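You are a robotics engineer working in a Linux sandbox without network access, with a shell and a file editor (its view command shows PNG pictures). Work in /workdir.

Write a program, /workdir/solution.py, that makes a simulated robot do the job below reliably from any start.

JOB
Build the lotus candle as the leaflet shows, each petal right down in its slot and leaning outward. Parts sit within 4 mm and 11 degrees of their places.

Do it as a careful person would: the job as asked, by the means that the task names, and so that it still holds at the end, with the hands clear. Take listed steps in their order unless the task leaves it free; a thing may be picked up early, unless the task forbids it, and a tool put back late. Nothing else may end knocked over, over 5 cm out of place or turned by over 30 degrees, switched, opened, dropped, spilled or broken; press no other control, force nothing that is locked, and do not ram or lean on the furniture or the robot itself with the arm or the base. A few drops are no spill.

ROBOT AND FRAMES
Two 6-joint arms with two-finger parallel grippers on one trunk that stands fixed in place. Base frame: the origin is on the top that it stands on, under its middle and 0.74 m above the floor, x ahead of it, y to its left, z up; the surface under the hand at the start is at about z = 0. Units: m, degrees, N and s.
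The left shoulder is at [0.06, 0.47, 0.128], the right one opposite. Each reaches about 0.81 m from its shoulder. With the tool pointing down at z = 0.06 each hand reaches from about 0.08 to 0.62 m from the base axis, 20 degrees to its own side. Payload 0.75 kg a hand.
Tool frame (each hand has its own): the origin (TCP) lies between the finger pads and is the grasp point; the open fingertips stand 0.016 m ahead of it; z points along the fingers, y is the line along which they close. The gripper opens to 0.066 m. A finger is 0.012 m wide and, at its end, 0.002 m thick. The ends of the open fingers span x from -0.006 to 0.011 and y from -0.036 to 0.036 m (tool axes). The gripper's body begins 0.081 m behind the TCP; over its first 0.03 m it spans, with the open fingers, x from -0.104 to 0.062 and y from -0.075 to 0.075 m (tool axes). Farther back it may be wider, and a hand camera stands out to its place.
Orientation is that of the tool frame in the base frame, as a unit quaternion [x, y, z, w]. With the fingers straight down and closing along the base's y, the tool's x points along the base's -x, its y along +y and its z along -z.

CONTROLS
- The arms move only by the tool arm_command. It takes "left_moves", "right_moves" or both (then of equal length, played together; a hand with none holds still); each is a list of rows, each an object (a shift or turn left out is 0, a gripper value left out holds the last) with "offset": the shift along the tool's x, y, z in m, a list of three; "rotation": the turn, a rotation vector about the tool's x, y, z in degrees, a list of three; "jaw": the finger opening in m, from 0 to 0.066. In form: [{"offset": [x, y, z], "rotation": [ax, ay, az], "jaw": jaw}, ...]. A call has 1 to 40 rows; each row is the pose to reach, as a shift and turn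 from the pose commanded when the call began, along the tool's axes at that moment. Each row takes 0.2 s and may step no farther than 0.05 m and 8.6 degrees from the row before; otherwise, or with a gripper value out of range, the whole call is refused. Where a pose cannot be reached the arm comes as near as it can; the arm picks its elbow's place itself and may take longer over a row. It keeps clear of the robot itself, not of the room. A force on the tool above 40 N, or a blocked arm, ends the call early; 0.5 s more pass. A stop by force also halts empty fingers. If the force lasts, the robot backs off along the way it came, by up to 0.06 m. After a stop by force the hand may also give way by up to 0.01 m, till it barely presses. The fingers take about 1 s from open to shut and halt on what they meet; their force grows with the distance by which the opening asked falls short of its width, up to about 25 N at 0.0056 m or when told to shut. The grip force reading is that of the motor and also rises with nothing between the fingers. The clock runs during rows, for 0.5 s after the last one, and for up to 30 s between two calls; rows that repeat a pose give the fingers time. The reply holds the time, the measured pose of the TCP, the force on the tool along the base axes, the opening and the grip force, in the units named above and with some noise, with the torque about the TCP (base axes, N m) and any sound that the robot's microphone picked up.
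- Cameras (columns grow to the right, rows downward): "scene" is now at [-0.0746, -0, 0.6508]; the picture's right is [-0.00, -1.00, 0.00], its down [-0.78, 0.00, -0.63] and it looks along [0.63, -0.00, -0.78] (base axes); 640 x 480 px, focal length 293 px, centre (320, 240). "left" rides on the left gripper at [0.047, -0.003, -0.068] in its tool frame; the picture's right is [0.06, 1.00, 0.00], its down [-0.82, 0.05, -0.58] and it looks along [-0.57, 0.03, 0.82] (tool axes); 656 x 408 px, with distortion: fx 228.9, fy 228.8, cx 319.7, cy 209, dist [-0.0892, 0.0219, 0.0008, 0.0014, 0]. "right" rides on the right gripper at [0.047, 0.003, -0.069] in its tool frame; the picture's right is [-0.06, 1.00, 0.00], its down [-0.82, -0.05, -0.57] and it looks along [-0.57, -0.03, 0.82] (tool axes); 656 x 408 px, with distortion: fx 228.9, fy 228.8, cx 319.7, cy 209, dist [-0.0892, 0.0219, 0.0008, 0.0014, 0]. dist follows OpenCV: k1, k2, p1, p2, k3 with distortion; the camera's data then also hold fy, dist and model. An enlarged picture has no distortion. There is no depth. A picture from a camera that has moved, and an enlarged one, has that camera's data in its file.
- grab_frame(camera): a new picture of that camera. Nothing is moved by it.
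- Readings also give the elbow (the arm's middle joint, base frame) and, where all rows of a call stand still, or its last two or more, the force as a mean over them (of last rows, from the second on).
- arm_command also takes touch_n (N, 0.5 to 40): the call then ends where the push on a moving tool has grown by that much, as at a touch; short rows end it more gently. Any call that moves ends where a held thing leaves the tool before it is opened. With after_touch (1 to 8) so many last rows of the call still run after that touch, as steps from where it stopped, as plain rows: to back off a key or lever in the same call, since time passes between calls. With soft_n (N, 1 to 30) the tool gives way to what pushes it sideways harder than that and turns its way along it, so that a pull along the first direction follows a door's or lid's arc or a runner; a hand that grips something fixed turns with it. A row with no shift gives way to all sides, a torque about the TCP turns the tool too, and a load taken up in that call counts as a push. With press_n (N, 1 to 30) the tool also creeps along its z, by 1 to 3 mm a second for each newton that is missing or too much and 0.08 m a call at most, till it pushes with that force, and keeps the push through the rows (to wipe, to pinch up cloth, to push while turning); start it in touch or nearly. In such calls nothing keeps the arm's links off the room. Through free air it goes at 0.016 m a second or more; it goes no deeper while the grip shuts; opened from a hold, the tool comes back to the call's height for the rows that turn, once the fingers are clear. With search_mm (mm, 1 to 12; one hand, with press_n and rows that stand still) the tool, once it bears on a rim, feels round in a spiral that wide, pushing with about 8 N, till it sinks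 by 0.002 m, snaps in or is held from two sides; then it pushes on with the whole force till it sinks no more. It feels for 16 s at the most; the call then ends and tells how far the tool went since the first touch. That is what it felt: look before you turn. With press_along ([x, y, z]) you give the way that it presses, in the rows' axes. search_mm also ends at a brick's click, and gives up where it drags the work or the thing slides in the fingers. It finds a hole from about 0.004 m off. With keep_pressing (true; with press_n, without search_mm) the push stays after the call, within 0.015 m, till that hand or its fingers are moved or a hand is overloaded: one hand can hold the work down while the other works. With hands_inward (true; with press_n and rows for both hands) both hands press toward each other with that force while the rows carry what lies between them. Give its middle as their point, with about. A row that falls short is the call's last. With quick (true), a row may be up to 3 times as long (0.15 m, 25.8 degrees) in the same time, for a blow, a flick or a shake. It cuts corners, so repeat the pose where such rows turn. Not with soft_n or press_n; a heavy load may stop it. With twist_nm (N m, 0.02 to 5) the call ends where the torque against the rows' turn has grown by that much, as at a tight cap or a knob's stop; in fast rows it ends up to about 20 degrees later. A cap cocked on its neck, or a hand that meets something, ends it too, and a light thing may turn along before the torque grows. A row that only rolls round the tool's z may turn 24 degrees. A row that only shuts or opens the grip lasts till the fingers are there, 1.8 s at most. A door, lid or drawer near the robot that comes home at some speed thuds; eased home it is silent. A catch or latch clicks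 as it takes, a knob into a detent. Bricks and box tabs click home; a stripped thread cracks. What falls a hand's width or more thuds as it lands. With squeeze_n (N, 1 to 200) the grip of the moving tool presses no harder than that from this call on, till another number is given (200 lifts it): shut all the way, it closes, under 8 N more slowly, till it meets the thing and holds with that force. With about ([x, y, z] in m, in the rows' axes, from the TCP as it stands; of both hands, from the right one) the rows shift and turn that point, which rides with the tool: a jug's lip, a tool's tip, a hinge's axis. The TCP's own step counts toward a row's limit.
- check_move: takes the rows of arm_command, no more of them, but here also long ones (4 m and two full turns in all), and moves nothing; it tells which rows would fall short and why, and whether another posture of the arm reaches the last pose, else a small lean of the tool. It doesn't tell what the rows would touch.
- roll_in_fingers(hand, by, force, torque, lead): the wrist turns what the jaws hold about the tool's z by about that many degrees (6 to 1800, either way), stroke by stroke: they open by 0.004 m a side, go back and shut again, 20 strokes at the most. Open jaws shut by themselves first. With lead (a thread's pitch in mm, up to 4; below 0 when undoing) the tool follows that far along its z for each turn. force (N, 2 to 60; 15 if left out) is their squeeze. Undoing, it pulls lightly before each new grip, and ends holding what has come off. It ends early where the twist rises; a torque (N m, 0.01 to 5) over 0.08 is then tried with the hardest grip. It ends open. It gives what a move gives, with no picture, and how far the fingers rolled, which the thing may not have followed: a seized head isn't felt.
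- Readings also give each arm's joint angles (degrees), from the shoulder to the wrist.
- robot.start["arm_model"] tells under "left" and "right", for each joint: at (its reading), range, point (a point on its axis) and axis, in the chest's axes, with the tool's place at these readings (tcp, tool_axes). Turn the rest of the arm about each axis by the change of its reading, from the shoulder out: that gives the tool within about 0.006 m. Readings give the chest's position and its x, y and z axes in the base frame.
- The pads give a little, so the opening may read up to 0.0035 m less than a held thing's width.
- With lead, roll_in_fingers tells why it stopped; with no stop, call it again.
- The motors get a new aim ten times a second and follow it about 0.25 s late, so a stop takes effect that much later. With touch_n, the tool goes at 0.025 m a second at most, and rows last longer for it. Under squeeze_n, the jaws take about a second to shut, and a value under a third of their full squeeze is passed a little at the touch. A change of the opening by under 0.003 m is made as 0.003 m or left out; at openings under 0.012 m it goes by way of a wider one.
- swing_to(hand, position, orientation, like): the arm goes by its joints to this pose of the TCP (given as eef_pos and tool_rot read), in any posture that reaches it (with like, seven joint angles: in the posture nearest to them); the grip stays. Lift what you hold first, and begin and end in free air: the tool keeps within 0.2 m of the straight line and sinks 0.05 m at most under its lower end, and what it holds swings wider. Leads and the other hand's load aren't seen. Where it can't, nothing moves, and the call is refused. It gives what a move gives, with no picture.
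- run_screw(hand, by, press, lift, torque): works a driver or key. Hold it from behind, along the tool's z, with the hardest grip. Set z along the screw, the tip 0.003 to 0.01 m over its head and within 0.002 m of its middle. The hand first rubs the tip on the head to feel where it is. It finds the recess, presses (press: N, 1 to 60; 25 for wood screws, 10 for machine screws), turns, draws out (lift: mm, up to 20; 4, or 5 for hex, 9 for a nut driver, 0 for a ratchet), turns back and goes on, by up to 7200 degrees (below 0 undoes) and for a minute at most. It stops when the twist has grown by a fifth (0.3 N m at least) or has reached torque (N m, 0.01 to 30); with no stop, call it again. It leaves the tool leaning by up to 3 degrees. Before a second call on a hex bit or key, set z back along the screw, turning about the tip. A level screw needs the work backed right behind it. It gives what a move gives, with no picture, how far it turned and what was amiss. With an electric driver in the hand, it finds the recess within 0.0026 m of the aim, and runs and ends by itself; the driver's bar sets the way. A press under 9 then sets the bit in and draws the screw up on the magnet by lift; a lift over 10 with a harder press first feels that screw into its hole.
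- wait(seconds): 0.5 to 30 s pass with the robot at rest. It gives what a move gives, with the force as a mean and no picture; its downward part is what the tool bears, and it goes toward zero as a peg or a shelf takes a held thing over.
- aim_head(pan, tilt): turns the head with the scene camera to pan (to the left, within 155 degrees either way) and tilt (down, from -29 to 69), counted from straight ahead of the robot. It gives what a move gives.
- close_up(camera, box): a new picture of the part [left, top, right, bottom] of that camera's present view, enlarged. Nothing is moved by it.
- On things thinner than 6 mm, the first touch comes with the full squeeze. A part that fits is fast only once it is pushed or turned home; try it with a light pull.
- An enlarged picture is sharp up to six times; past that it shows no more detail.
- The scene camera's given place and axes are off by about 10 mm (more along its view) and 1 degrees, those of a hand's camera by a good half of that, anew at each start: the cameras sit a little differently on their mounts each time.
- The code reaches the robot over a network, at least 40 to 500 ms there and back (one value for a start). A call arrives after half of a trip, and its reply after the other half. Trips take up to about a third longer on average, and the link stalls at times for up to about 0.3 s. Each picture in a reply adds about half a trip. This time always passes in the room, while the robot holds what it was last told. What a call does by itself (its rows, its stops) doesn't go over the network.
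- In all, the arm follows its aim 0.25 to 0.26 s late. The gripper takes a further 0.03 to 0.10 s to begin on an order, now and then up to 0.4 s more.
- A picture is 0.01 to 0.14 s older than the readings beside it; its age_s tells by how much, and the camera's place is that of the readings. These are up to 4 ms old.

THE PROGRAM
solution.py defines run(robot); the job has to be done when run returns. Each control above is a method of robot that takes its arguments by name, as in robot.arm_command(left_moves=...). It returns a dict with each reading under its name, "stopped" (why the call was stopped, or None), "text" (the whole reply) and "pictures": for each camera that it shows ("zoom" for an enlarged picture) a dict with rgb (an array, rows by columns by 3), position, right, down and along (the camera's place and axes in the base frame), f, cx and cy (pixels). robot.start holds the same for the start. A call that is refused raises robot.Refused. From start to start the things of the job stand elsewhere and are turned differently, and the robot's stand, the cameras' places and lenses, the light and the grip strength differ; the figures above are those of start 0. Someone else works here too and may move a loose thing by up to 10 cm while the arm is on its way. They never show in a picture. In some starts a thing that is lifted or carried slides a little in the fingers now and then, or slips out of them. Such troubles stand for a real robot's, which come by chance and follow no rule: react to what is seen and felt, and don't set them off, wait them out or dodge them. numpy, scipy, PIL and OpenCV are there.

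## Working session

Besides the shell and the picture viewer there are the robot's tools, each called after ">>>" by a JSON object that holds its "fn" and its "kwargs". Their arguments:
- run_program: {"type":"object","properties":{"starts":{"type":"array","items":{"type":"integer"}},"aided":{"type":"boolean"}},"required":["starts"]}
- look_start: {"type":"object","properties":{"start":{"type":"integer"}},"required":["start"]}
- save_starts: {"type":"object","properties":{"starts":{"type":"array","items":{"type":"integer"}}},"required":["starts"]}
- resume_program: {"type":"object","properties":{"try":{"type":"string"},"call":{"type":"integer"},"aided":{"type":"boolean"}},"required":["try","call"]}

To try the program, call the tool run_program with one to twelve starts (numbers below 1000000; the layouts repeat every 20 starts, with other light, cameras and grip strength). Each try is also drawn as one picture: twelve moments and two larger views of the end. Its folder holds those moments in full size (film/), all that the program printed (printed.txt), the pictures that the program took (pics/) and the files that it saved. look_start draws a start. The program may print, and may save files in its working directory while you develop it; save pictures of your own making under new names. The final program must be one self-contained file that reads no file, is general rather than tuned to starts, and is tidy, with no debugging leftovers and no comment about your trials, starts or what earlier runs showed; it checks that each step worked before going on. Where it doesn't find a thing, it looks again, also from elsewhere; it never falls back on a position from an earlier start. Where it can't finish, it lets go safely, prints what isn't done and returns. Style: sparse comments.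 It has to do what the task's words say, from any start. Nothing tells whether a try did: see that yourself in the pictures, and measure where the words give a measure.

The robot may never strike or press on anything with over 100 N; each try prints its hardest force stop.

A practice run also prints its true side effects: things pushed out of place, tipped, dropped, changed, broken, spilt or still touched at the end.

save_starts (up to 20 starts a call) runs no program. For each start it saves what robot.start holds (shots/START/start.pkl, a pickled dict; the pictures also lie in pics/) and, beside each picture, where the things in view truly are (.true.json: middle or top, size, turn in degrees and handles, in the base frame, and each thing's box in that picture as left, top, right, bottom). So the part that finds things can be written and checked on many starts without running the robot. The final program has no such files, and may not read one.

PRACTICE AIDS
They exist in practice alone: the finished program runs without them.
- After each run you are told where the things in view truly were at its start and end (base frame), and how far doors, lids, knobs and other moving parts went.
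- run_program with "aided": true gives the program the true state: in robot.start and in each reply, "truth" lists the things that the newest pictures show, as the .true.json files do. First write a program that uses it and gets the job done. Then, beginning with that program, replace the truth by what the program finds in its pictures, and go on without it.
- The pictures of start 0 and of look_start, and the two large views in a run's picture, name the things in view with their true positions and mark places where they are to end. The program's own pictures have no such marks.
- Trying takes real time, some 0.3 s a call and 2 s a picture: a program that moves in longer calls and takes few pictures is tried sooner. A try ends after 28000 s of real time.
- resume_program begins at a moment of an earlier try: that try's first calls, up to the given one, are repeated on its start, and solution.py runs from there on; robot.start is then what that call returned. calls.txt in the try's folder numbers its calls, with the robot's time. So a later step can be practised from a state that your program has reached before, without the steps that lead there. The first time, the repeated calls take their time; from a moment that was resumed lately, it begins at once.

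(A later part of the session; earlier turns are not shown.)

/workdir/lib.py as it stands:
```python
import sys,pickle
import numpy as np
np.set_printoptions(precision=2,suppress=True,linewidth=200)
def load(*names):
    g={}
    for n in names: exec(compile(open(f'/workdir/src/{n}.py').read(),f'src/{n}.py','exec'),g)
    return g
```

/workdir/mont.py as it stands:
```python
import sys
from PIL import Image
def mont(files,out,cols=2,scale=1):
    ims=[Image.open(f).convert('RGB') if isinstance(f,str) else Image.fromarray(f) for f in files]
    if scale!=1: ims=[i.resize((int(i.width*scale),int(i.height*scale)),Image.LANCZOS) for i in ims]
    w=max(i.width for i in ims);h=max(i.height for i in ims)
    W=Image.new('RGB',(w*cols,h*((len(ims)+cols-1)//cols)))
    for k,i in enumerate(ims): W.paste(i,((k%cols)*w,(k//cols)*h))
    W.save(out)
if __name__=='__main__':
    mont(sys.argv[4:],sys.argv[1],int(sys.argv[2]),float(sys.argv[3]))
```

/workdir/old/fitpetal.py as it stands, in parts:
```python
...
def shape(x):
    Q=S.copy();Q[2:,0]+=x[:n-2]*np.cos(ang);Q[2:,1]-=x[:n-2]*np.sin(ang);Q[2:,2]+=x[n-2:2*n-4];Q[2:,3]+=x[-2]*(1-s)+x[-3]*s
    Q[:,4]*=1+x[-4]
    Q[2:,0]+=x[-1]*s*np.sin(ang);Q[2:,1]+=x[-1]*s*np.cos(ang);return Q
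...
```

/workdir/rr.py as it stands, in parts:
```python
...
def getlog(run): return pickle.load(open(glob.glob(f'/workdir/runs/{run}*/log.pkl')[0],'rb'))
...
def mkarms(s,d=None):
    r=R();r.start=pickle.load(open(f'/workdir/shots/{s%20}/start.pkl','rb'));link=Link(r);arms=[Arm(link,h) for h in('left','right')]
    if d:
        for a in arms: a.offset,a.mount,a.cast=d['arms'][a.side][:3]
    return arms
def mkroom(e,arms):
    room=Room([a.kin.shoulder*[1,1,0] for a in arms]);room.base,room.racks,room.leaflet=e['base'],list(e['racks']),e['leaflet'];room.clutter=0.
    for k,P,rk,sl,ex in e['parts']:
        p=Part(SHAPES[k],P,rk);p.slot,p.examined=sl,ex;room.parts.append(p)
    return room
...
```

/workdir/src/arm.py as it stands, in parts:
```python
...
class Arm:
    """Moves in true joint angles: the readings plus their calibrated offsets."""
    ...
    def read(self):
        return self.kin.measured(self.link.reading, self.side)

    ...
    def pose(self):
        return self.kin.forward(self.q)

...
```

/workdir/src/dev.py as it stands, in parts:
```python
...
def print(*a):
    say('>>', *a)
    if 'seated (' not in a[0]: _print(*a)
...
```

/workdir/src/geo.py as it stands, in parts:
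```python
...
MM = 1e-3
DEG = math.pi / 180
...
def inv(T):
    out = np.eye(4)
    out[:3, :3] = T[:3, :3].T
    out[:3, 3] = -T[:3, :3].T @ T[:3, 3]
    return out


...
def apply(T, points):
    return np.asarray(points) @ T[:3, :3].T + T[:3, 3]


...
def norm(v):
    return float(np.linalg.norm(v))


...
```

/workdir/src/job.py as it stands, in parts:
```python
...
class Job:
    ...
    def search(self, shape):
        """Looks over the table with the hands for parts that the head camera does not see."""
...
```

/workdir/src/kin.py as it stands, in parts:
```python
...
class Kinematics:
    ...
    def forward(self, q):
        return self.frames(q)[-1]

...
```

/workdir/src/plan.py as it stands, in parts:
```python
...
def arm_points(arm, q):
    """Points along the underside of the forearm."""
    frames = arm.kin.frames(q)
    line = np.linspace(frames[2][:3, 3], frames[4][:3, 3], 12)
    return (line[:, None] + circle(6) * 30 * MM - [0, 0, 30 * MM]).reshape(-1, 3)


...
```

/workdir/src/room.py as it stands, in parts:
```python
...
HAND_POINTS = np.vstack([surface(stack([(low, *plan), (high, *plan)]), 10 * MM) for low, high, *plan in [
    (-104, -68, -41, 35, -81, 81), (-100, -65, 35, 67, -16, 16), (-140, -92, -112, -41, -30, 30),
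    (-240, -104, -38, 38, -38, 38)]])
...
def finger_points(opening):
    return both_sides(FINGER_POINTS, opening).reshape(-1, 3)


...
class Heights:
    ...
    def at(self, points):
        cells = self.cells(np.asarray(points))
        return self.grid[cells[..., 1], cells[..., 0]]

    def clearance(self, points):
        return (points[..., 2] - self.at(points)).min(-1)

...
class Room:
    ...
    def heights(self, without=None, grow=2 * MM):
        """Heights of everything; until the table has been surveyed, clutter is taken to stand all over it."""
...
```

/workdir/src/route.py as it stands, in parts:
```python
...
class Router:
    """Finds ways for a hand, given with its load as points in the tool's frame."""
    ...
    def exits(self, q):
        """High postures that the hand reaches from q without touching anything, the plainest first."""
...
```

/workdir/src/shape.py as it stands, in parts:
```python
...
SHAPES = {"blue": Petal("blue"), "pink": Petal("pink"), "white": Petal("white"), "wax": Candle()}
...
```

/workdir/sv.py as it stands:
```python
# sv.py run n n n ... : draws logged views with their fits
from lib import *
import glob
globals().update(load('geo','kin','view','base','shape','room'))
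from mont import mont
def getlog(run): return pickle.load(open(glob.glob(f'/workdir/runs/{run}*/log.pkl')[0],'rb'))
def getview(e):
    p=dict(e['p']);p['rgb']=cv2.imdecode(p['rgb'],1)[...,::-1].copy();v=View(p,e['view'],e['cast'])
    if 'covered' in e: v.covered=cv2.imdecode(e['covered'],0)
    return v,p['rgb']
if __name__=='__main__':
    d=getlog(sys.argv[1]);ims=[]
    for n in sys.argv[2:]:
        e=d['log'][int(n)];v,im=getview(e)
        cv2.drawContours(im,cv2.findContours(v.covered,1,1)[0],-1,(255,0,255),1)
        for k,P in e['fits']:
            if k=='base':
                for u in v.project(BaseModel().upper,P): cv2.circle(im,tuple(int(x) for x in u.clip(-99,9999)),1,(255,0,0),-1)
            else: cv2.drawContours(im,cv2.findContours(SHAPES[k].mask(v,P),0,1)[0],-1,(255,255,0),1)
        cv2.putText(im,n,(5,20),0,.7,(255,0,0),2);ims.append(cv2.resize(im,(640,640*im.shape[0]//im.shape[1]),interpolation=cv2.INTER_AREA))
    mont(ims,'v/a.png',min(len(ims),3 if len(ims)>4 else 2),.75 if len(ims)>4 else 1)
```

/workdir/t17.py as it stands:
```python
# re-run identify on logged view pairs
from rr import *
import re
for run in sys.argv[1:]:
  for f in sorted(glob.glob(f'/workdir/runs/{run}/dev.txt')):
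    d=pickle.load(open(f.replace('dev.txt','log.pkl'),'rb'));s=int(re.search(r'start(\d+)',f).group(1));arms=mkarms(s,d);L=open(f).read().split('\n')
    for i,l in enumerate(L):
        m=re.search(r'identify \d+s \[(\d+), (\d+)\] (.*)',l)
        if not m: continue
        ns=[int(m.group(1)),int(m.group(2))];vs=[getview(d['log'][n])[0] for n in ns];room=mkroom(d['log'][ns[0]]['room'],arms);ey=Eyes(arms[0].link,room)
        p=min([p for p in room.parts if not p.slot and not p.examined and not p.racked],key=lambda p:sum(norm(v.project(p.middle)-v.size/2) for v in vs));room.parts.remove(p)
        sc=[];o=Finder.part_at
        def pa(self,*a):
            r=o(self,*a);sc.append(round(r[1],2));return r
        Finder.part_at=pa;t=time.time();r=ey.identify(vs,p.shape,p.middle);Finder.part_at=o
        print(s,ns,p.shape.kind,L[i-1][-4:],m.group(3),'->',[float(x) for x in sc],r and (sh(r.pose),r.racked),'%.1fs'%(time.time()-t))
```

View /workdir/v/a.png

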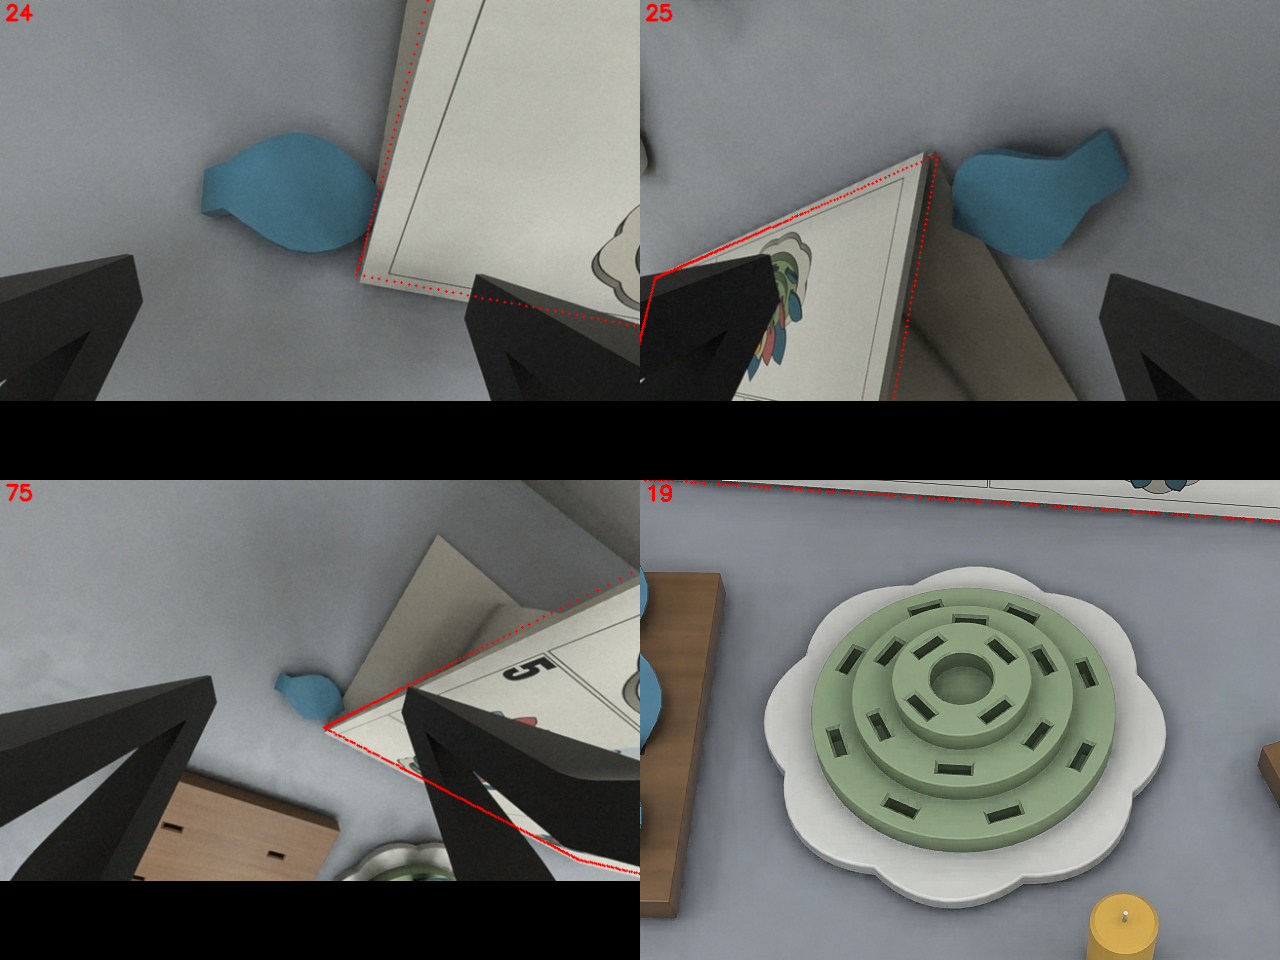

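```bash
cd /workdir; grep -n -B7 -A9 "no free way" runs/022_start17/dev.txt | cut -c1-200 | head -60; echo ======; grep -n -B12 -A32 "held thing left" runs/022_start9/dev.txt | cut -c1-220; echo =====; grep -n -B8 -A4 "Trouble" runs/022_start13/dev.txt | cut -c1-260
```

```text
172- 567.6 #262   v85 part 0.09 n72 [-17.5 -0.4 4.2|0.3 -34.0 0.5]
173- 567.6 #262   v85 part 0.03 n80 [12.8 -0.4 -17.9|0.3 40.8 -0.2]
174- 567.6 #262   v85 part 0.03 n79 [-33.8 -0.5 -0.7|0.3 -62.9 0.2]
175- 567.6 #262   v85 part 0.03 n73 [15.4 0.2 -30.8|0.2 61.3 -0.1]
176- 567.6 #262   v85 part 0.02 n62 [-45.8 -0.3 -13.0|-0.0 -88.3 0.3]
177- 567.6 #262   v85 part 0.05 n68 [11.6 -0.4 -47.0|-1.8 88.5 -0.6]
178- 567.6 #262 lay [57.9 -230.0 62.8|180.0 61.1 180.0]
179: 567.6 #262 >> Trouble: no free way for the right arm
180- 567.6 #262 recover 
181- 595.0 #264 lay [57.9 -230.0 62.8|180.0 61.1 180.0]
182: 595.0 #264 >> Trouble: no free way for the right arm
183- 595.0 #264 recover 
184- 624.4 #266 lay [57.9 -230.0 62.8|180.0 61.1 180.0]
185: 624.4 #266 >> Trouble: no free way for the right arm
186- 624.4 #266 recover 
187- 654.9 #268 lay [57.9 -230.0 62.8|180.0 61.1 180.0]
188- 682.3 #270   v86 part 0.57 n40 [0.1 -0.1 0.3|-0.0 -0.0 -0.1]
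189- 682.3 #270   v86 part 0.52 n33 [-4.9 0.2 1.4|-0.3 -13.0 0.1]
190- 682.3 #270   v86 part 0.12 n48 [4.1 -0.0 -3.6|-0.0 12.0 -0.1]
191- 682.3 #270   v86 part 0.12 n71 [-20.9 -0.9 2.7|1.0 -38.4 -1.7]
192- 682.3 #270   v86 part 0.04 n79 [12.4 -0.5 -16.6|-0.4 38.6 -0.1]
193- 682.3 #270   v86 part 0.06 n77 [-34.1 0.9 -1.4|-1.4 -62.6 -0.4]
194- 682.3 #270   v86 part 0.04 n73 [15.2 0.9 -31.4|-3.0 61.0 -0.3]
======
20- 104.6 #55 examine 
21- 126.9 #59    part_at 0.96
22- 126.9 #59 identify 0s [22, 23] ('[275.4 322.4 1.6|131.8 53.0 0.7]', False)
23- 126.9 #59 examine 
24- 136.8 #63    part_at 0.99
25- 136.8 #63 identify 0s [24, 25] ('[463.8 343.0 1.5|-82.7 52.7 0.2]', False)
26- 136.8 #63 plan 6s right R [252.9 89.9 8.2|0.6 3.5 0.1]->('blue', 0) p-10 k0.6 c0.6 open13
27- 154.1 #67   v26 part 1.00 n59 [-0.9 0.1 -1.4|-0.4 -0.3 -1.3]
28- 158.3 #69   glide miss [-1.4 -0.2  1.6]
29- 161.5 #71   jaw 0.0 -> 40.0
30- 163.4 #72   glide miss [ 0.   0.5 -4.1]
31- 163.4 #72 seat ('blue', 0)
32: 165.7 #73 CALL arm_command stopped in row 5 (right hand): the held thing left the tool; the commanded pose is now the measured one []
33: 165.7 #73 >> Trouble: stopped in row 5 (right hand): the held thing left the tool; the commanded pose is now the measured one
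34- 165.7 #73 recover 
35- 174.7 #82   v28 base 0.79 n388 [0.0 0.0 -0.0|-0.0 0.0 0.0]
36- 174.7 #82 survey 7s v28 2 blR(274,230) blR(343,159) blR(413,106) blR(273,160) blL(249,351) blL(468,304) blL(325,88) blR(343,89) piR(230,-308) piR(300,-310) piR(228,-378) piR(298,-380) piR(295,-450) piR(225,-448) whR(
37- 174.7 #82 examine 
38- 193.3 #86    part_at 0.72
39- 193.3 #86 identify 1s [29, 30] ('[303.8 122.9 39.3|-99.1 -43.5 -141.6]', False)
40- 193.3 #86 plan 4s left R [323.4 159.6 8.1|0.3 3.4 -0.0]->('blue', 2) p0 k0.5 c0.9 open13
41- 202.9 #88   v31 part 1.00 n71 [-1.4 -0.1 0.1|-0.2 -0.7 -1.3]
42- 207.1 #90   jaw 0.0 -> 40.1
43- 209.0 #91 seat ('blue', 2)
44- 214.8 #93   v32 part 0.98 n66 [0.3 0.9 0.2|-1.2 -0.2 0.6]
45- 214.8 #94   v33 base 0.75 n207 [-0.3 -0.3 0.2|0.0 0.0 -0.0]
46- 218.3 #96   v34 part 0.82 n77 [0.0 0.0 -0.0|-0.3 0.3 -0.5]
47- 218.3 #96   v34 base 0.86 n126 [-0.4 -0.4 0.1|0.0 -0.1 0.1]
48- 220.0 #97   glide miss [ 0.6 -0.   2.2]
49- 223.8 #100   v35 part 0.98 n56 [0.0 0.0 -0.0|-0.3 0.1 -0.5]
50- 223.8 #100   sits True [-0.1 0.1 -0.3|-0.3 0.1 -0.4]
51- 225.5 #101   jaw 54.0 -> 54.2
52- 227.6 #102   glide miss [ 0.2 -0.2 -2.8]
53- 227.6 #103   v36 part 0.94 n71 [1.8 0.0 -1.0|0.2 3.4 0.4]
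54- 227.6 #103   sits True [-0.4 0.1 -0.2|-0.1 3.5 -0.0]
55- 227.6 #103 >> The blue petal is seated (1 of 19).
56- 227.6 #103 plan 4s right R [323.2 89.6 8.2|0.2 3.5 0.0]->('blue', 0) p-18 k1.3 c2.2 open13
57- 244.1 #107   v37 part 1.00 n34 [-1.2 0.1 -1.2|-0.0 -0.0 -0.9]
58- 249.9 #110   jaw 0.0 -> 38.3
59- 251.8 #111   glide miss [-1.3 -1.5 -3.2]
60- 251.8 #111 seat ('blue', 0)
61- 255.2 #113   v38 part 0.94 n77 [0.7 -0.0 0.1|1.1 -2.0 0.1]
62- 255.2 #114   v39 base 0.77 n81 [-0.3 0.8 -0.1|-0.0 -0.0 -0.1]
63- 258.7 #116   v40 part 0.90 n77 [0.0 -0.0 0.1|0.2 0.3 0.3]
64- 258.7 #116   v40 base 0.95 n104 [-0.5 0.4 0.1|-0.2 -0.0 -0.1]
65- 260.4 #117   glide miss [-1.8 -0.8 -1. ]
=====
19-  97.5 #55 survey 1s v21 2 blR(373,177) blR(240,244) blR(247,314) blR(309,237) blL(143,192) blR(302,167) blL(280,412) blL(445,229) piR(224,-196) piR(293,-209) piR(212,-265) piR(199,-334) piR(281,-278) piR(268,-347) whR(358,-211) whR(348,-263) whR(338,-315) 
20-  97.5 #55 examine 
21- 111.5 #59    part_at 0.98
22- 111.5 #59 identify 0s [22, 23] ('[296.0 447.7 1.6|-116.7 53.1 -0.4]', False)
23- 111.5 #59 examine 
24- 120.9 #63    part_at 0.24
25- 120.9 #63    part_at 0.24
26- 120.9 #63 identify 2s [24, 25] None
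27: 120.9 #63 >> Trouble: no blue petal where one was seen
28- 120.9 #63 recover 
29- 131.0 #72   v27 base 0.78 n380 [0.1 -0.0 -0.1|-0.0 -0.0 0.0]
30- 131.0 #72 survey 1s v27 2 blR(240,244) blR(247,314) blR(309,237) blR(302,167) blR(373,177) blL(278,412) blL(143,192) blL(458,159) piR(224,-196) piR(212,-265) piR(293,-209) piR(199,-334) piR(281,-278) piR(268,-347) whR(338,-315) whR(358,-211) whR(348,-263) 
31- 131.0 #72 examine 
```

```bash
cd /workdir; sed -n 150,171p runs/022_start17/dev.txt | cut -c1-200; echo ...; sed -n 195,225p runs/022_start17/dev.txt | cut -c1-200; python sv.py 022_start17 82 83 84 85 86 87
```

```text
 509.5 #234 plan 2s right L [130.4 -53.9 2.0|60.0 53.9 0.0]->('blue', 7) p-30 k0.0 c0.4 open13
 524.0 #238   v77 part 1.00 n87 [-2.1 0.1 0.4|-0.3 -1.5 0.5]
 528.0 #240   jaw 0.0 -> 39.7
 529.8 #241   glide miss [-0.  -1.3 -1.8]
 529.8 #242   v78 part 0.99 n82 [0.4 -0.3 -0.3|0.2 -0.6 0.5]
 529.8 #242 seat ('blue', 7)
 535.1 #244   v79 part 0.95 n82 [0.1 0.0 -0.2|-0.2 0.0 -0.2]
 535.1 #245   v80 base 0.89 n122 [0.5 -0.2 -0.1|0.1 0.1 -0.1]
 538.2 #247   v81 part 0.79 n82 [-0.1 -0.0 0.3|0.2 1.3 0.1]
 538.2 #247   v81 base 0.76 n45 [0.2 0.3 0.1|0.3 0.1 0.1]
 542.0 #250   v82 part 0.81 n62 [0.0 0.0 -0.1|-0.1 -0.2 -0.0]
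 542.0 #250   sits True [-0.1 0.4 -0.1|0.0 -0.2 -0.0]
 543.4 #251   jaw 54.0 -> 53.8
 545.5 #253   v83 part 0.96 n67 [1.8 -0.2 -1.6|-0.0 3.0 -0.1]
 545.5 #253   sits True [-0.2 0.2 -0.7|-0.0 2.9 -0.1]
 545.5 #253 >> The blue petal is seated (7 of 19).
 545.5 #253 plan 6s right L [118.4 84.3 17.5|120.8 -39.6 -179.9]->('table', ('blue', 5)) p180 k1.0 c4.5 open13
 558.8 #255   v84 part 0.90 n79 [2.6 -0.9 -2.0|0.2 1.2 -0.2]
 565.8 #260   jaw 0.0 -> 14.7
 567.6 #262   v85 part 0.55 n40 [0.3 -0.2 0.2|0.1 0.5 -0.2]
 567.6 #262   v85 part 0.45 n33 [-4.4 -0.5 2.8|0.2 -13.4 -0.3]
 567.6 #262   v85 part 0.11 n48 [4.0 -0.1 -3.5|-0.0 11.9 -0.2]
...
 682.3 #270   v86 part 0.04 n62 [-45.0 0.8 -11.6|-2.0 -86.3 1.9]
 682.3 #270   v86 part 0.06 n67 [10.6 0.0 -49.3|1.1 91.0 0.1]
 686.0 #272   jaw 29.0 -> 28.8
 696.9 #281   v88 base 0.86 n746 [0.4 -0.1 -0.4|0.0 -0.1 0.0]
 696.9 #282 survey 9s v89 2 blL(58,-230) piR(293,-309) piR(272,-376) piR(360,-330) piR(251,-443) piR(339,-397) piR(318,-464) whR(423,-341) whR(407,-391) whR(376,-491) whR(392,-441) waL(200,-111) seate
 696.9 #282 examine 
 717.3 #286    part_at 0.89
 717.3 #286 identify 0s [90, 91] ('[19.2 -231.8 1.6|3.3 53.4 1.2]', False)
 717.3 #286 plan 0s right L [19.2 -231.8 1.6|3.3 53.4 1.2]->('blue', 5) p-20 k0.0 c0.3 open13
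 723.8 #288   v92 part 0.97 n91 [-0.5 -0.4 0.5|-0.2 -0.5 -0.1]
 731.6 #293   jaw 0.0 -> 39.7
 733.5 #295   v93 part 0.86 n79 [-0.2 -0.4 -0.0|-0.2 -0.2 -0.6]
 733.5 #295 seat ('blue', 5)
 739.4 #297   v94 part 0.97 n79 [0.1 0.0 -0.0|-0.3 -0.1 -0.3]
 739.4 #298   v95 base 0.86 n145 [0.4 -0.5 -0.4|0.1 -0.1 -0.1]
 742.4 #300   v96 part 0.88 n78 [0.1 -0.0 0.1|0.3 0.8 0.4]
 742.4 #300   v96 base 0.89 n46 [0.1 0.0 -0.0|0.2 -0.0 0.0]
 745.2 #302   v97 part 0.98 n59 [-0.0 -0.0 0.2|0.2 1.1 0.2]
 745.2 #302   sits True [-0.9 0.3 0.5|0.3 1.3 -0.0]
 746.6 #303   jaw 54.0 -> 53.8
 748.6 #304   glide miss [-1.7 -1.  -1.8]
 748.6 #305   v98 part 0.97 n67 [1.7 0.5 -1.1|-0.3 1.6 0.2]
 748.6 #305   sits True [-0.2 0.5 -0.0|0.1 2.9 0.2]
 748.6 #305 >> The blue petal is seated (8 of 19).
 755.1 #312   v100 base 0.87 n787 [0.5 -0.1 -0.5|0.1 -0.1 0.0]
 755.1 #313 survey 8s v101 2 piR(293,-309) piR(272,-376) piR(360,-330) piR(251,-443) piR(339,-397) piR(318,-464) whR(423,-341) whR(407,-391) whR(376,-491) whR(392,-441) waL(200,-111) seated 8
 755.1 #313 plan 0s right R [281.8 -305.9 7.9|-17.6 3.2 0.4]->('pink', 1) p-10 k0.0 c0.0 open13
 768.1 #315   v102 part 1.00 n59 [0.4 -0.0 -0.5|-0.1 0.2 0.4]
 774.3 #319   jaw 0.0 -> 35.8
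 776.1 #320 seat ('pink', 1)
 780.4 #322   v103 part 0.89 n80 [-0.3 -0.7 -0.0|-0.1 -0.3 -0.2]
```

View /workdir/v/a.png

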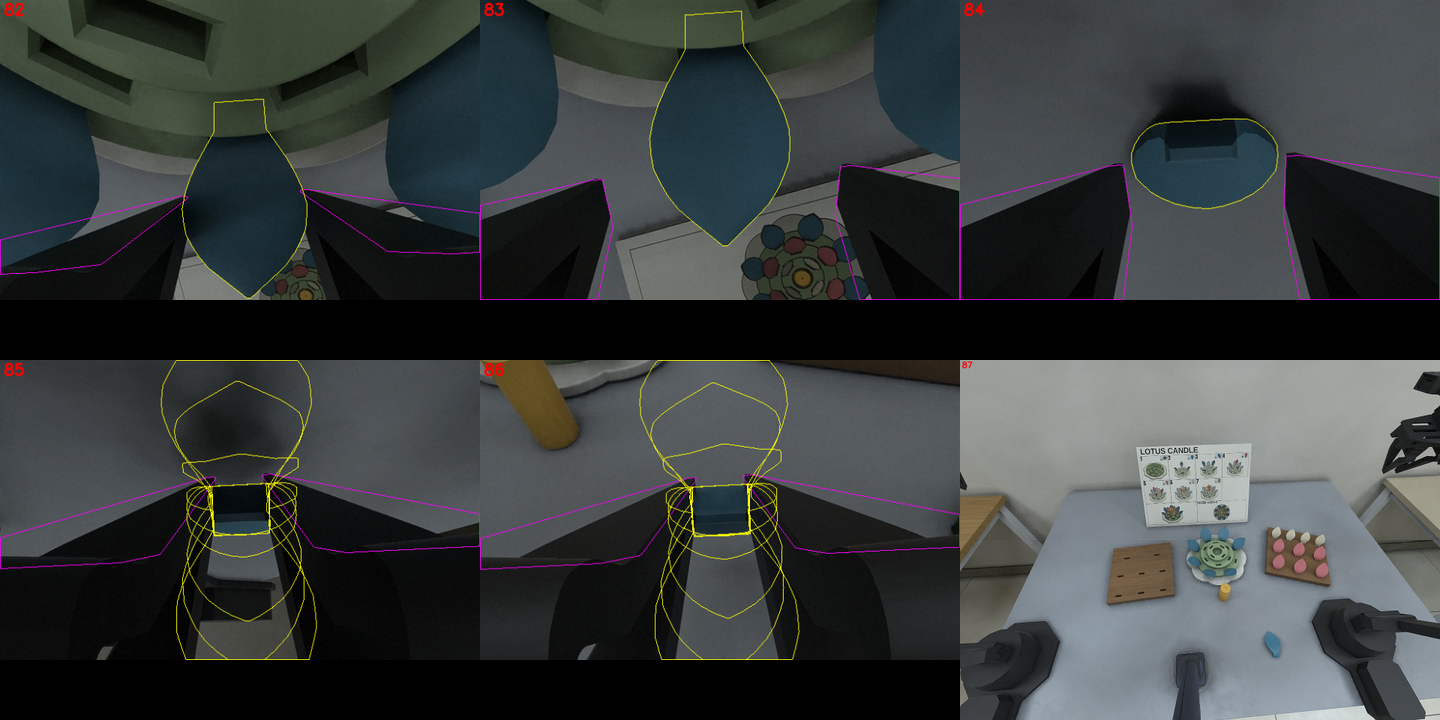

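```bash
cd /workdir; grep -n "plan\|lay\|identify\|survey\|>>" runs/022_start17/dev.txt | cut -c1-210 | head -36; cat > t19.py <<'EOF'
from rr import *
d=getlog('022_start17');arms=mkarms(17,d);room=mkroom(d['log'][85]['room'],arms);arm=arms[1]
for m in d['moves']:
    if 258<m['call']<272: print(m['call'],np.round(m['start']/DEG),[np.round(l[-1]/DEG) for l in m['legs']])
m=[m for m in d['moves'] if m['call']==262][0];goal=[m for m in d['moves'] if m['call']==268][0]['goal']
Arm.q=property(lambda s:m['start'])
held=min(room.parts,key=lambda p:norm(p.middle-arm.pose[:3,3]))
pts=np.vstack([HAND_POINTS,finger_points(.015),apply(inv(arm.pose)@held.pose,held.shape.cloud)])
r=Router(arm,room.heights(held),pts,15*MM)
t=time.time();F=list(r.exits(arm.q));L=list(r.exits(goal));print(len(F),len(L),time.time()-t)
for a in F[:3]+F[-1:]:
    b=L[0];print(np.round(a/DEG),np.round(b/DEG),r.clearance(r.roomy,a,b))
    for q in np.linspace(a,b,9):
        P=np.vstack([apply(arm.kin.forward(q),pts),arm_points(arm,q)]);c=P[:,2]-r.roomy.at(P);print('   ',np.round(arm.kin.forward(q)[:3,3]*1e3),round(c.min(),3),np.round(P[c.argmin()]*1e3))
    break
EOF
python t19.py
```

```text
19:  98.6 #55 survey 8s v21 2 blR(314,157) blR(244,152) blR(388,111) blR(319,88) blR(249,82) blL(369,346) blL(205,217) blL(411,211) piR(293,-309) piR(272,-376) piR(360,-330) piR(251,-443) piR(318,-464) piR(339,
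22: 118.6 #59 identify 0s [22, 23] ('[406.8 362.6 1.5|-157.0 52.7 -0.0]', False)
26: 127.8 #63 identify 2s [24, 25] ('[391.0 230.2 46.7|-27.8 -24.2 162.7]', False)
29: 139.5 #67 identify 1s [26, 27] ('[171.8 229.5 8.0|-13.4 37.7 6.1]', False)
30: 139.5 #67 plan 5s right R [229.9 80.9 8.0|4.9 3.4 -0.1]->('blue', 0) p-20 k0.0 c0.3 open13
44: 181.0 #89 >> The blue petal is seated (1 of 19).
45: 181.0 #89 plan 5s right R [299.7 86.4 8.1|5.1 3.5 -0.0]->('blue', 6) p-20 k0.6 c0.7 open13
61: 220.2 #114 >> The blue petal is seated (2 of 19).
62: 220.2 #114 plan 3s left R [294.2 156.2 8.0|5.1 3.4 -0.1]->('blue', 2) p9 k0.3 c0.8 open13
76: 255.6 #133 >> The blue petal is seated (3 of 19).
77: 255.6 #133 plan 7s left L [406.8 362.6 1.5|-157.0 52.7 -0.0]->('table', ('blue', 4)) p-59 k0.0 c0.2 open13
81: 279.1 #140 lay [90.4 133.9 2.6|-60.0 53.9 -0.0]
84: 296.3 #145 plan 4s right L [90.4 133.9 2.0|-60.0 53.9 -0.0]->('blue', 4) p-20 k0.0 c0.1 open13
98: 338.2 #165 >> The blue petal is seated (4 of 19).
99: 338.2 #165 plan 3s left R [224.3 150.6 7.9|5.0 3.3 -0.2]->('blue', 3) p9 k0.3 c0.7 open13
113: 380.8 #186 >> The blue petal is seated (5 of 19).
114: 380.8 #186 plan 3s left R [368.1 109.2 8.1|5.2 3.5 -0.0]->('blue', 1) p9 k0.3 c0.8 open13
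128: 416.6 #206 >> The blue petal is seated (6 of 19).
129: 416.6 #206 plan 9s left L [391.0 230.2 46.7|-27.8 -24.2 162.7]->('table', ('blue', 7)) p-169 k0.0 c3.5 open13
135: 439.2 #213 lay [95.1 125.9 53.6|120.0 76.1 180.0]
142: 471.9 #223 identify 0s [72, 73] ('[118.4 84.3 17.5|120.8 -39.6 -179.9]', False)
143: 471.9 #223 plan 8s left L [171.8 229.5 8.0|-13.4 37.7 6.1]->('table', ('blue', 7)) p-40 k0.0 c1.7 open13
147: 493.3 #229 lay [130.4 -53.9 2.5|60.0 53.9 0.0]
150: 509.5 #234 plan 2s right L [130.4 -53.9 2.0|60.0 53.9 0.0]->('blue', 7) p-30 k0.0 c0.4 open13
165: 545.5 #253 >> The blue petal is seated (7 of 19).
166: 545.5 #253 plan 6s right L [118.4 84.3 17.5|120.8 -39.6 -179.9]->('table', ('blue', 5)) p180 k1.0 c4.5 open13
178: 567.6 #262 lay [57.9 -230.0 62.8|180.0 61.1 180.0]
179: 567.6 #262 >> Trouble: no free way for the right arm
181: 595.0 #264 lay [57.9 -230.0 62.8|180.0 61.1 180.0]
182: 595.0 #264 >> Trouble: no free way for the right arm
184: 624.4 #266 lay [57.9 -230.0 62.8|180.0 61.1 180.0]
185: 624.4 #266 >> Trouble: no free way for the right arm
187: 654.9 #268 lay [57.9 -230.0 62.8|180.0 61.1 180.0]
199: 696.9 #282 survey 9s v89 2 blL(58,-230) piR(293,-309) piR(272,-376) piR(360,-330) piR(251,-443) piR(339,-397) piR(318,-464) whR(423,-341) whR(407,-391) whR(376,-491) whR(392,-441) waL(200,-111) seated 7
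202: 717.3 #286 identify 0s [90, 91] ('[19.2 -231.8 1.6|3.3 53.4 1.2]', False)
203: 717.3 #286 plan 0s right L [19.2 -231.8 1.6|3.3 53.4 1.2]->('blue', 5) p-20 k0.0 c0.3 open13
260 [ 74.  33.  92.  53.  37. -85.] [array([ 74.,  31.,  91.,  50.,  39., -82.])]
262 [ 74.  31.  91.  49.  39. -81.] [array([ 74.,  27.,  89.,  44.,  43., -75.])]
264 [ 74.  27.  89.  44.  43. -75.] [array([ 74.,  24.,  85.,  40.,  48., -69.])]
266 [ 74.  24.  85.  40.  47. -69.] [array([ 74.,  24.,  85.,  40.,  48., -68.])]
268 [ 74.  24.  85.  40.  49. -68.] [array([ 61.,  19.,  91.,  44.,  55., -82.]), array([108.,  -5., 128., -57.,  88., -53.]), array([127.,   7., 130., -44.,  91., -33.])]
270 [127.   7. 130. -44.  91. -33.] [array([127.,  14., 131., -45.,  85., -27.])]
31 41 0.6204314231872559
[ 74.  24.  85.  40.  48. -68.] [127.  -2. 125. -46. 101. -43.] -0.9812181342826477
    [119.  84. 133.] 0.051 [ 72.   6. 186.]
    [ 63.  37. 111.] -0.931 [23. 49. 84.]
    [ 26. -18.  95.] -0.966 [-18.  13.  49.]
    [  7. -73.  86.] -0.979 [-21. -50.  36.]
    [   5. -124.   87.] -0.877 [ -6. -24. 138.]
    [  14. -166.   96.] -0.001 [-20. -64. 134.]
    [  28. -197.  115.] 0.045 [  30. -206.   45.]
    [  43. -217.  142.] 0.074 [  59. -224.   74.]
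    [  53. -230.  174.] 0.112 [  85. -230.  112.]
```

```bash
cd /workdir; sed -n 129,142p runs/022_start17/dev.txt | cut -c1-150; python sv.py 022_start17 66 67 68 72 ; python -c "
from rr import *
for k in ('blue','pink','white'): s=SHAPES[k];print(k,np.array([s.rest,s.face_down,*s.upright])/DEG)"
```

```text
 416.6 #206 plan 9s left L [391.0 230.2 46.7|-27.8 -24.2 162.7]->('table', ('blue', 7)) p-169 k0.0 c3.5 open13
 431.4 #208   v69 part 0.59 n87 [0.6 0.3 0.4|0.9 -1.4 -1.7]
 436.9 #211   jaw 0.0 -> 39.7
 439.2 #213   v70 part 0.58 n88 [0.8 1.3 -0.2|-0.6 -4.5 -1.7]
 439.2 #213   v70 part 0.52 n91 [-1.4 1.3 -2.5|-0.3 32.2 -2.8]
 439.2 #213   v70 part 0.66 n87 [1.5 1.4 -0.4|-0.5 -11.7 -0.5]
 439.2 #213 lay [95.1 125.9 53.6|120.0 76.1 180.0]
 454.1 #216   v71 part 0.58 n79 [0.8 0.1 -0.8|-0.8 -3.7 0.0]
 457.1 #217   glide miss [ 0.  -1.5  1.6]
 458.3 #218   jaw 54.0 -> 53.8
 460.3 #219   glide miss [ 0.5 -1.2  2.5]
 460.3 #219 examine 
 471.9 #223    part_at 0.96
 471.9 #223 identify 0s [72, 73] ('[118.4 84.3 17.5|120.8 -39.6 -179.9]', False)
blue [  53.89 -139.47  -23.82  132.12]
pink [  68.77 -119.18  -13.08  150.11]
white [  81.58 -102.76   -5.69  166.69]
```

View /workdir/v/a.png

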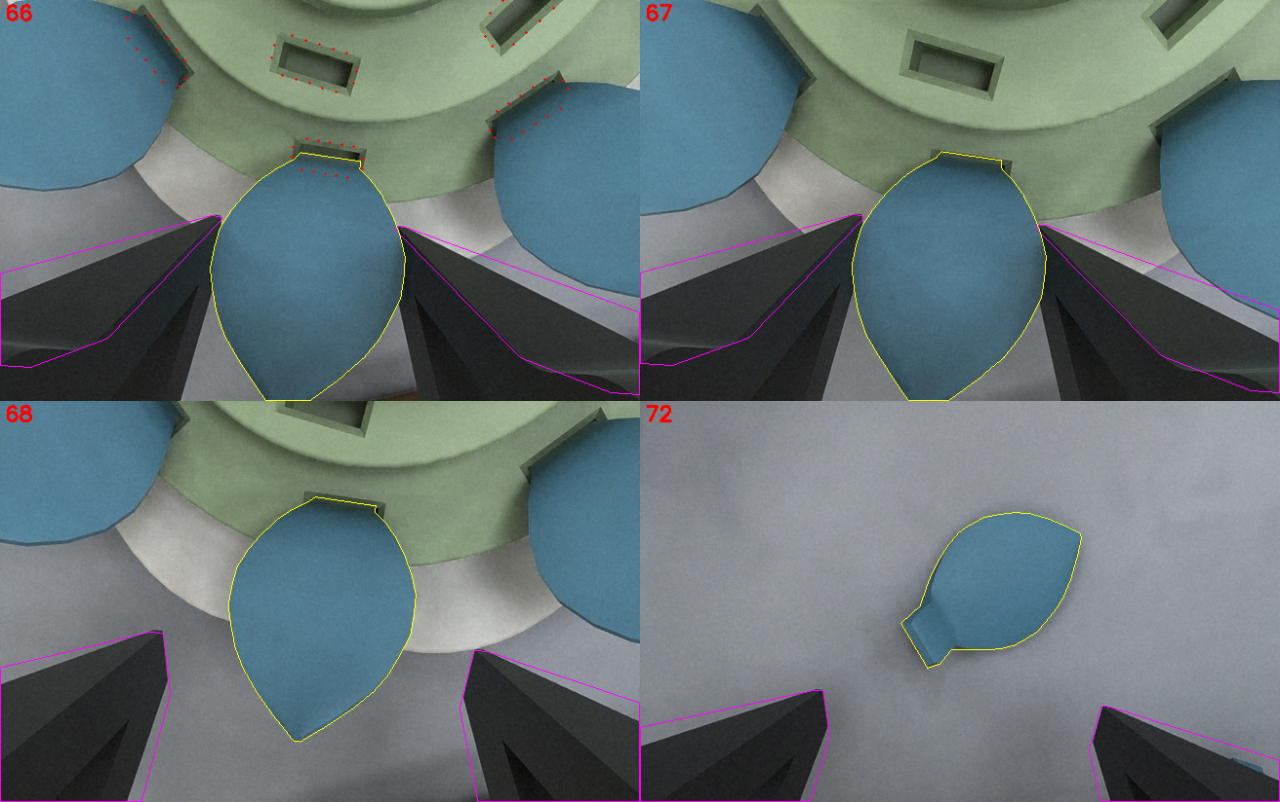

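```bash
cd /workdir; python t17.py '022*' | cut -c1-175 | awk '{print}' | grep -v "\[0.9[0-9]*\]" ; python sv.py 022_start17 24 25 69 70
```

```text
11 [26, 27] blue 0.90 ('[489.0 211.3 7.3|162.8 37.0 8.2]', False) -> [0.86] ('[489.1 211.3 7.4|162.8 37.0 8.1]', False) 1.4s
11 [159, 160] wax 0.92 ('[170.7 -211.8 0.0|123.3 -0.1 -0.1]', False) -> [0.85] ('[170.9 -211.7 0.1|92.3 -0.2 -0.2]', False) 0.3s
12 [159, 160] wax 0.86 ('[138.8 -89.5 0.2|70.2 0.1 0.9]', False) -> [0.83] ('[138.7 -89.4 0.2|7.8 0.8 0.2]', False) 0.9s
13 [24, 25] blue 0.24 None -> [0.24, 0.23] None 1.8s
13 [161, 162] wax 0.92 ('[134.6 -62.3 0.1|-178.9 -0.3 -0.2]', False) -> [0.8] ('[134.2 -62.2 0.2|69.3 0.1 0.8]', False) 0.8s
14 [159, 160] wax 0.88 ('[158.9 -33.4 0.1|23.9 0.3 0.1]', False) -> [0.88] ('[158.4 -33.4 0.2|110.3 -0.1 0.8]', False) 0.2s
15 [176, 177] wax 0.95 ('[114.4 -131.3 0.1|10.5 -0.0 -0.5]', False) -> [0.85] ('[114.1 -131.2 0.1|74.9 0.6 0.1]', False) 0.8s
17 [24, 25] blue 0.46 ('[391.0 230.2 46.7|-27.8 -24.2 162.7]', False) -> [0.46, 0.45] ('[391.2 230.4 46.8|-27.4 -24.2 162.1]', False) 2.1s
17 [26, 27] blue 0.92 ('[171.8 229.5 8.0|-13.4 37.7 6.1]', False) -> [0.89] ('[171.8 229.5 8.0|-13.6 37.8 5.9]', False) 1.0s
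17 [90, 91] blue 0.89 ('[19.2 -231.8 1.6|3.3 53.4 1.2]', False) -> [0.81] ('[19.2 -231.8 1.6|3.4 53.1 1.5]', False) 0.9s
17 [173, 174] wax 0.90 ('[200.5 -111.8 0.2|64.9 0.1 0.7]', False) -> [0.72] ('[200.0 -111.4 0.3|144.8 -1.2 0.4]', False) 0.9s
2 [24, 25] blue 0.87 ('[444.3 186.3 1.5|86.0 52.5 0.6]', False) -> [0.84] ('[444.4 186.5 1.5|85.6 52.1 0.1]', False) 1.2s
2 [77, 78] blue 0.84 ('[440.3 247.0 1.7|85.7 53.1 1.8]', False) -> [0.84] ('[440.6 247.0 1.6|85.7 53.0 1.2]', False) 0.9s
2 [164, 165] wax 0.89 ('[123.6 -109.7 0.0|60.6 0.1 -0.2]', False) -> [0.82] ('[123.5 -109.4 0.0|31.4 0.0 -0.2]', False) 0.8s
4 [24, 25] blue 0.03 None -> [0.0, 0.03] None 1.5s
4 [76, 77] blue 0.30 None -> [0.0, 0.3] None 1.5s
4 [82, 83] blue 0.00 None -> [0.17, 0.0] None 1.5s
4 [88, 89] blue 0.35 None -> [0.0, 0.37] None 1.6s
4 [94, 95] blue 0.32 None -> [0.22, 0.31] None 1.7s
4 [101, 102] blue 0.15 None -> [0.22, 0.08] None 1.6s
4 [107, 108] blue 0.27 None -> [0.12, 0.24] None 1.5s
4 [114, 115] blue 0.19 None -> [0.0, 0.21] None 1.5s
4 [120, 121] blue 0.08 None -> [0.0, 0.15] None 1.6s
4 [126, 127] blue 0.22 None -> [0.12, 0.2] None 1.6s
4 [133, 134] blue 0.28 None -> [0.11, 0.26] None 1.6s
4 [139, 140] blue 0.00 None -> [0.16, 0.0] None 1.7s
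4 [145, 146] blue 0.22 None -> [0.18, 0.19] None 1.6s
4 [151, 152] blue 0.00 None -> [0.07, 0.0] None 1.6s
4 [157, 158] blue 0.26 None -> [0.19, 0.12] None 1.5s
6 [162, 163] wax 0.92 ('[163.9 -16.2 0.1|16.1 0.4 0.1]', False) -> [0.86] ('[163.9 -16.2 0.1|-26.9 0.4 -0.3]', False) 0.2s
8 [149, 150] wax 0.89 ('[133.3 -103.5 0.1|150.0 -0.2 -0.1]', False) -> [0.8] ('[132.6 -103.0 0.2|38.2 0.7 0.5]', False) 0.8s
9 [29, 30] blue 0.72 ('[303.8 122.9 39.3|-99.1 -43.5 -141.6]', False) -> [0.7] ('[303.7 122.8 39.3|-99.0 -43.5 -141.6]', False) 0.9s
9 [179, 180] wax 0.90 ('[157.8 -106.7 0.1|78.6 0.5 0.2]', False) -> [0.85] ('[157.7 -106.6 0.2|-10.4 0.3 -0.6]', False) 0.8s
```

View /workdir/v/a.png

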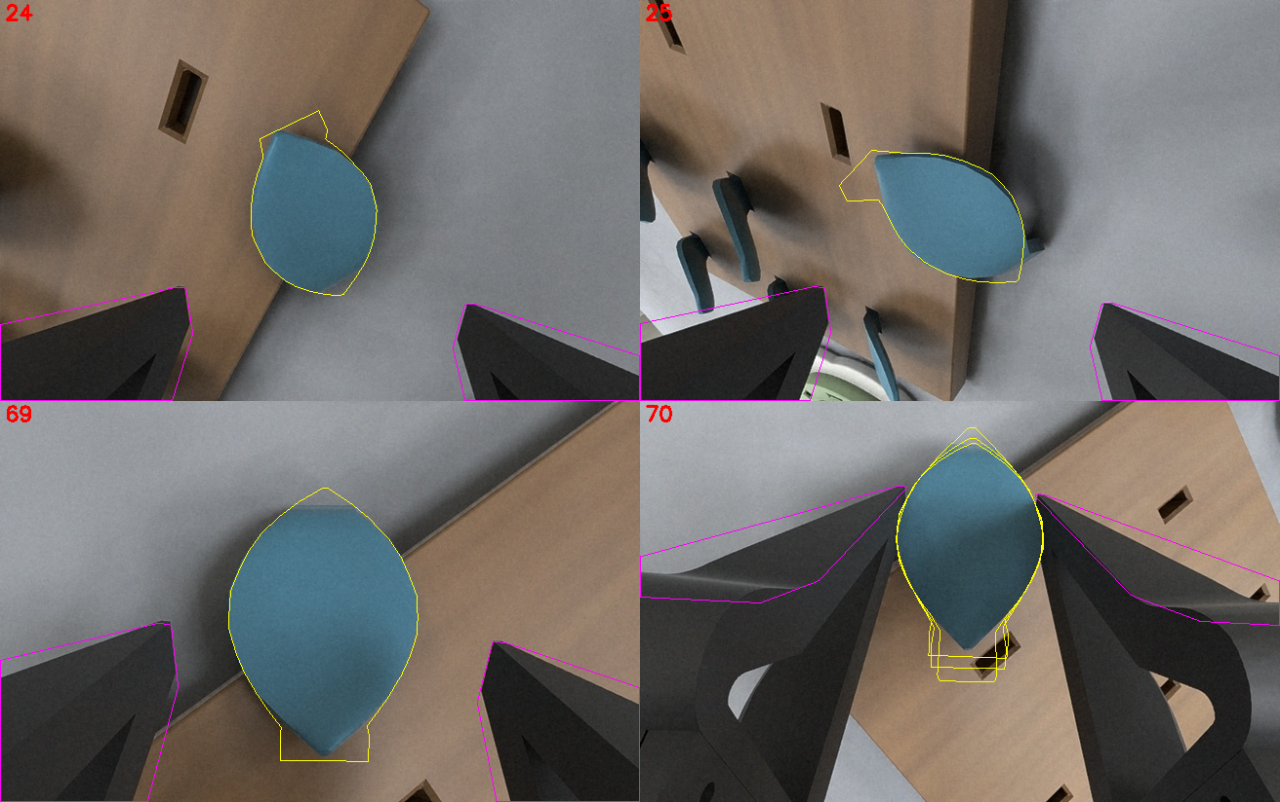

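```bash
cd /workdir; python - <<'EOF'
import glob,re,numpy as np
last=[];held=[];after=[];sunk=[]
for f in glob.glob('runs/02[12]*/dev.txt'):
    L=open(f).read().split('\n');st=None
    for l in L:
        if ' plan ' in l: st='last';kind=l
        elif 'jaw 0.0' in l: st='held'
        elif 'jaw' in l: st='after'
        m=re.search(r'v(\d+) part (\S+) n(\d+)',l)
        if m and st: {'last':last,'held':held,'after':after}[st].append((float(m.group(2)),f.split('/')[1],int(m.group(1))))
for n,x in(('last',last),('held',[h for h in held if 'start17' not in h[1]]),('after',[h for h in after if 'start17' not in h[1]])):
    x.sort();print(n,len(x),np.percentile([a[0] for a in x],[5,25,50]),x[:14])
EOF
```

```text
last 327 [0.92 0.99 1.  ] [(0.14, '022_start9', 88), (0.21, '022_start15', 62), (0.39, '021_start18', 58), (0.59, '022_start17', 69), (0.82, '021_start1', 159), (0.87, '021_start18', 72), (0.88, '022_start2', 121), (0.9, '022_start11', 68), (0.9, '022_start15', 132), (0.9, '022_start17', 84), (0.9, '022_start2', 73), (0.9, '022_start8', 69), (0.91, '021_start16', 63), (0.91, '022_start13', 78)]
held 1117 [0.326 0.8   0.87 ] [(0.0, '022_start11', 69), (0.0, '022_start11', 69), (0.0, '022_start11', 70), (0.0, '022_start14', 77), (0.0, '022_start14', 78), (0.0, '022_start14', 78), (0.0, '022_start14', 78), (0.0, '022_start15', 133), (0.01, '022_start11', 69), (0.01, '022_start14', 77), (0.01, '022_start14', 78), (0.02, '022_start15', 134), (0.02, '022_start15', 134), (0.03, '022_start15', 134)]
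after 273 [0.91 0.97 0.99] [(0.85, '022_start13', 170), (0.85, '022_start6', 170), (0.87, '022_start9', 87), (0.89, '021_start18', 173), (0.89, '022_start11', 167), (0.89, '022_start8', 133), (0.89, '022_start8', 158), (0.9, '022_start6', 127), (0.91, '021_start16', 167), (0.91, '021_start18', 51), (0.91, '021_start3', 231), (0.91, '022_start12', 167), (0.91, '022_start15', 185), (0.91, '022_start7', 165)]
```

```bash
cd /workdir; python - <<'EOF'
import glob,re,numpy as np,collections
for f in sorted(glob.glob('runs/02[12]*/dev.txt')):
    by=collections.defaultdict(list)
    for l in open(f).read().split('\n'):
        m=re.search(r'v(\d+) part (\S+) n(\d+)',l)
        if m: by[int(m.group(1))].append((float(m.group(2)),int(m.group(3))))
    print(f.split('/')[1],[(v,x[0],max(x)[0],len(x)) for v,x in by.items() if x[0][0]<.66])
EOF
python sv.py 022_start11 69 70; cp v/a.png v/b.png; python sv.py 022_start14 77 78; cp v/a.png v/c.png;  python sv.py 022_start15 133 134; python -c "
import cv2,numpy as np
cv2.imwrite('v/a.png',cv2.resize(np.vstack([cv2.imread('v/%s.png'%n) for n in 'bca']),None,fx=.8,fy=.8,interpolation=cv2.INTER_AREA))"
```

```text
021_start1 []
021_start16 [(68, (0.57, 58), 0.8, 2)]
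021_start18 [(58, (0.39, 70), 0.39, 1), (172, (0.6, 53), 0.6, 1)]
021_start3 [(230, (0.61, 54), 0.61, 1)]
022_start11 [(69, (0.44, 54), 0.44, 9), (70, (0.36, 59), 0.44, 9), (71, (0.48, 46), 0.5, 9), (166, (0.65, 54), 0.65, 1)]
022_start12 []
022_start13 [(165, (0.08, 75), 0.72, 2), (169, (0.62, 55), 0.62, 1)]
022_start14 [(77, (0.38, 69), 0.43, 9), (78, (0.38, 34), 0.38, 9)]
022_start15 [(62, (0.21, 71), 0.21, 1), (133, (0.47, 86), 0.47, 9), (134, (0.05, 86), 0.5, 9), (135, (0.44, 41), 0.44, 9), (184, (0.64, 55), 0.64, 1)]
022_start17 [(69, (0.59, 87), 0.59, 1), (70, (0.58, 88), 0.66, 3), (71, (0.58, 79), 0.58, 1), (85, (0.55, 40), 0.55, 9), (86, (0.57, 40), 0.57, 9), (153, (0.3, 85), 0.31, 9), (155, (0.35, 85), 0.35, 9), (156, (0.23, 65), 0.24, 9), (159, (0.26, 84), 0.26, 9), (161, (0.42, 84), 0.47, 9), (162, (0.03, 65), 0.04, 9), (167, (0.6, 85), 0.6, 1), (168, (0.52, 65), 0.54, 9), (180, (0.64, 53), 0.64, 1)]
022_start2 [(171, (0.62, 55), 0.62, 1)]
022_start4 []
022_start6 []
022_start7 [(104, (0.65, 81), 0.65, 1)]
022_start8 []
022_start9 [(88, (0.14, 70), 0.14, 1), (132, (0.62, 89), 0.62, 1), (186, (0.65, 52), 0.65, 1)]
```

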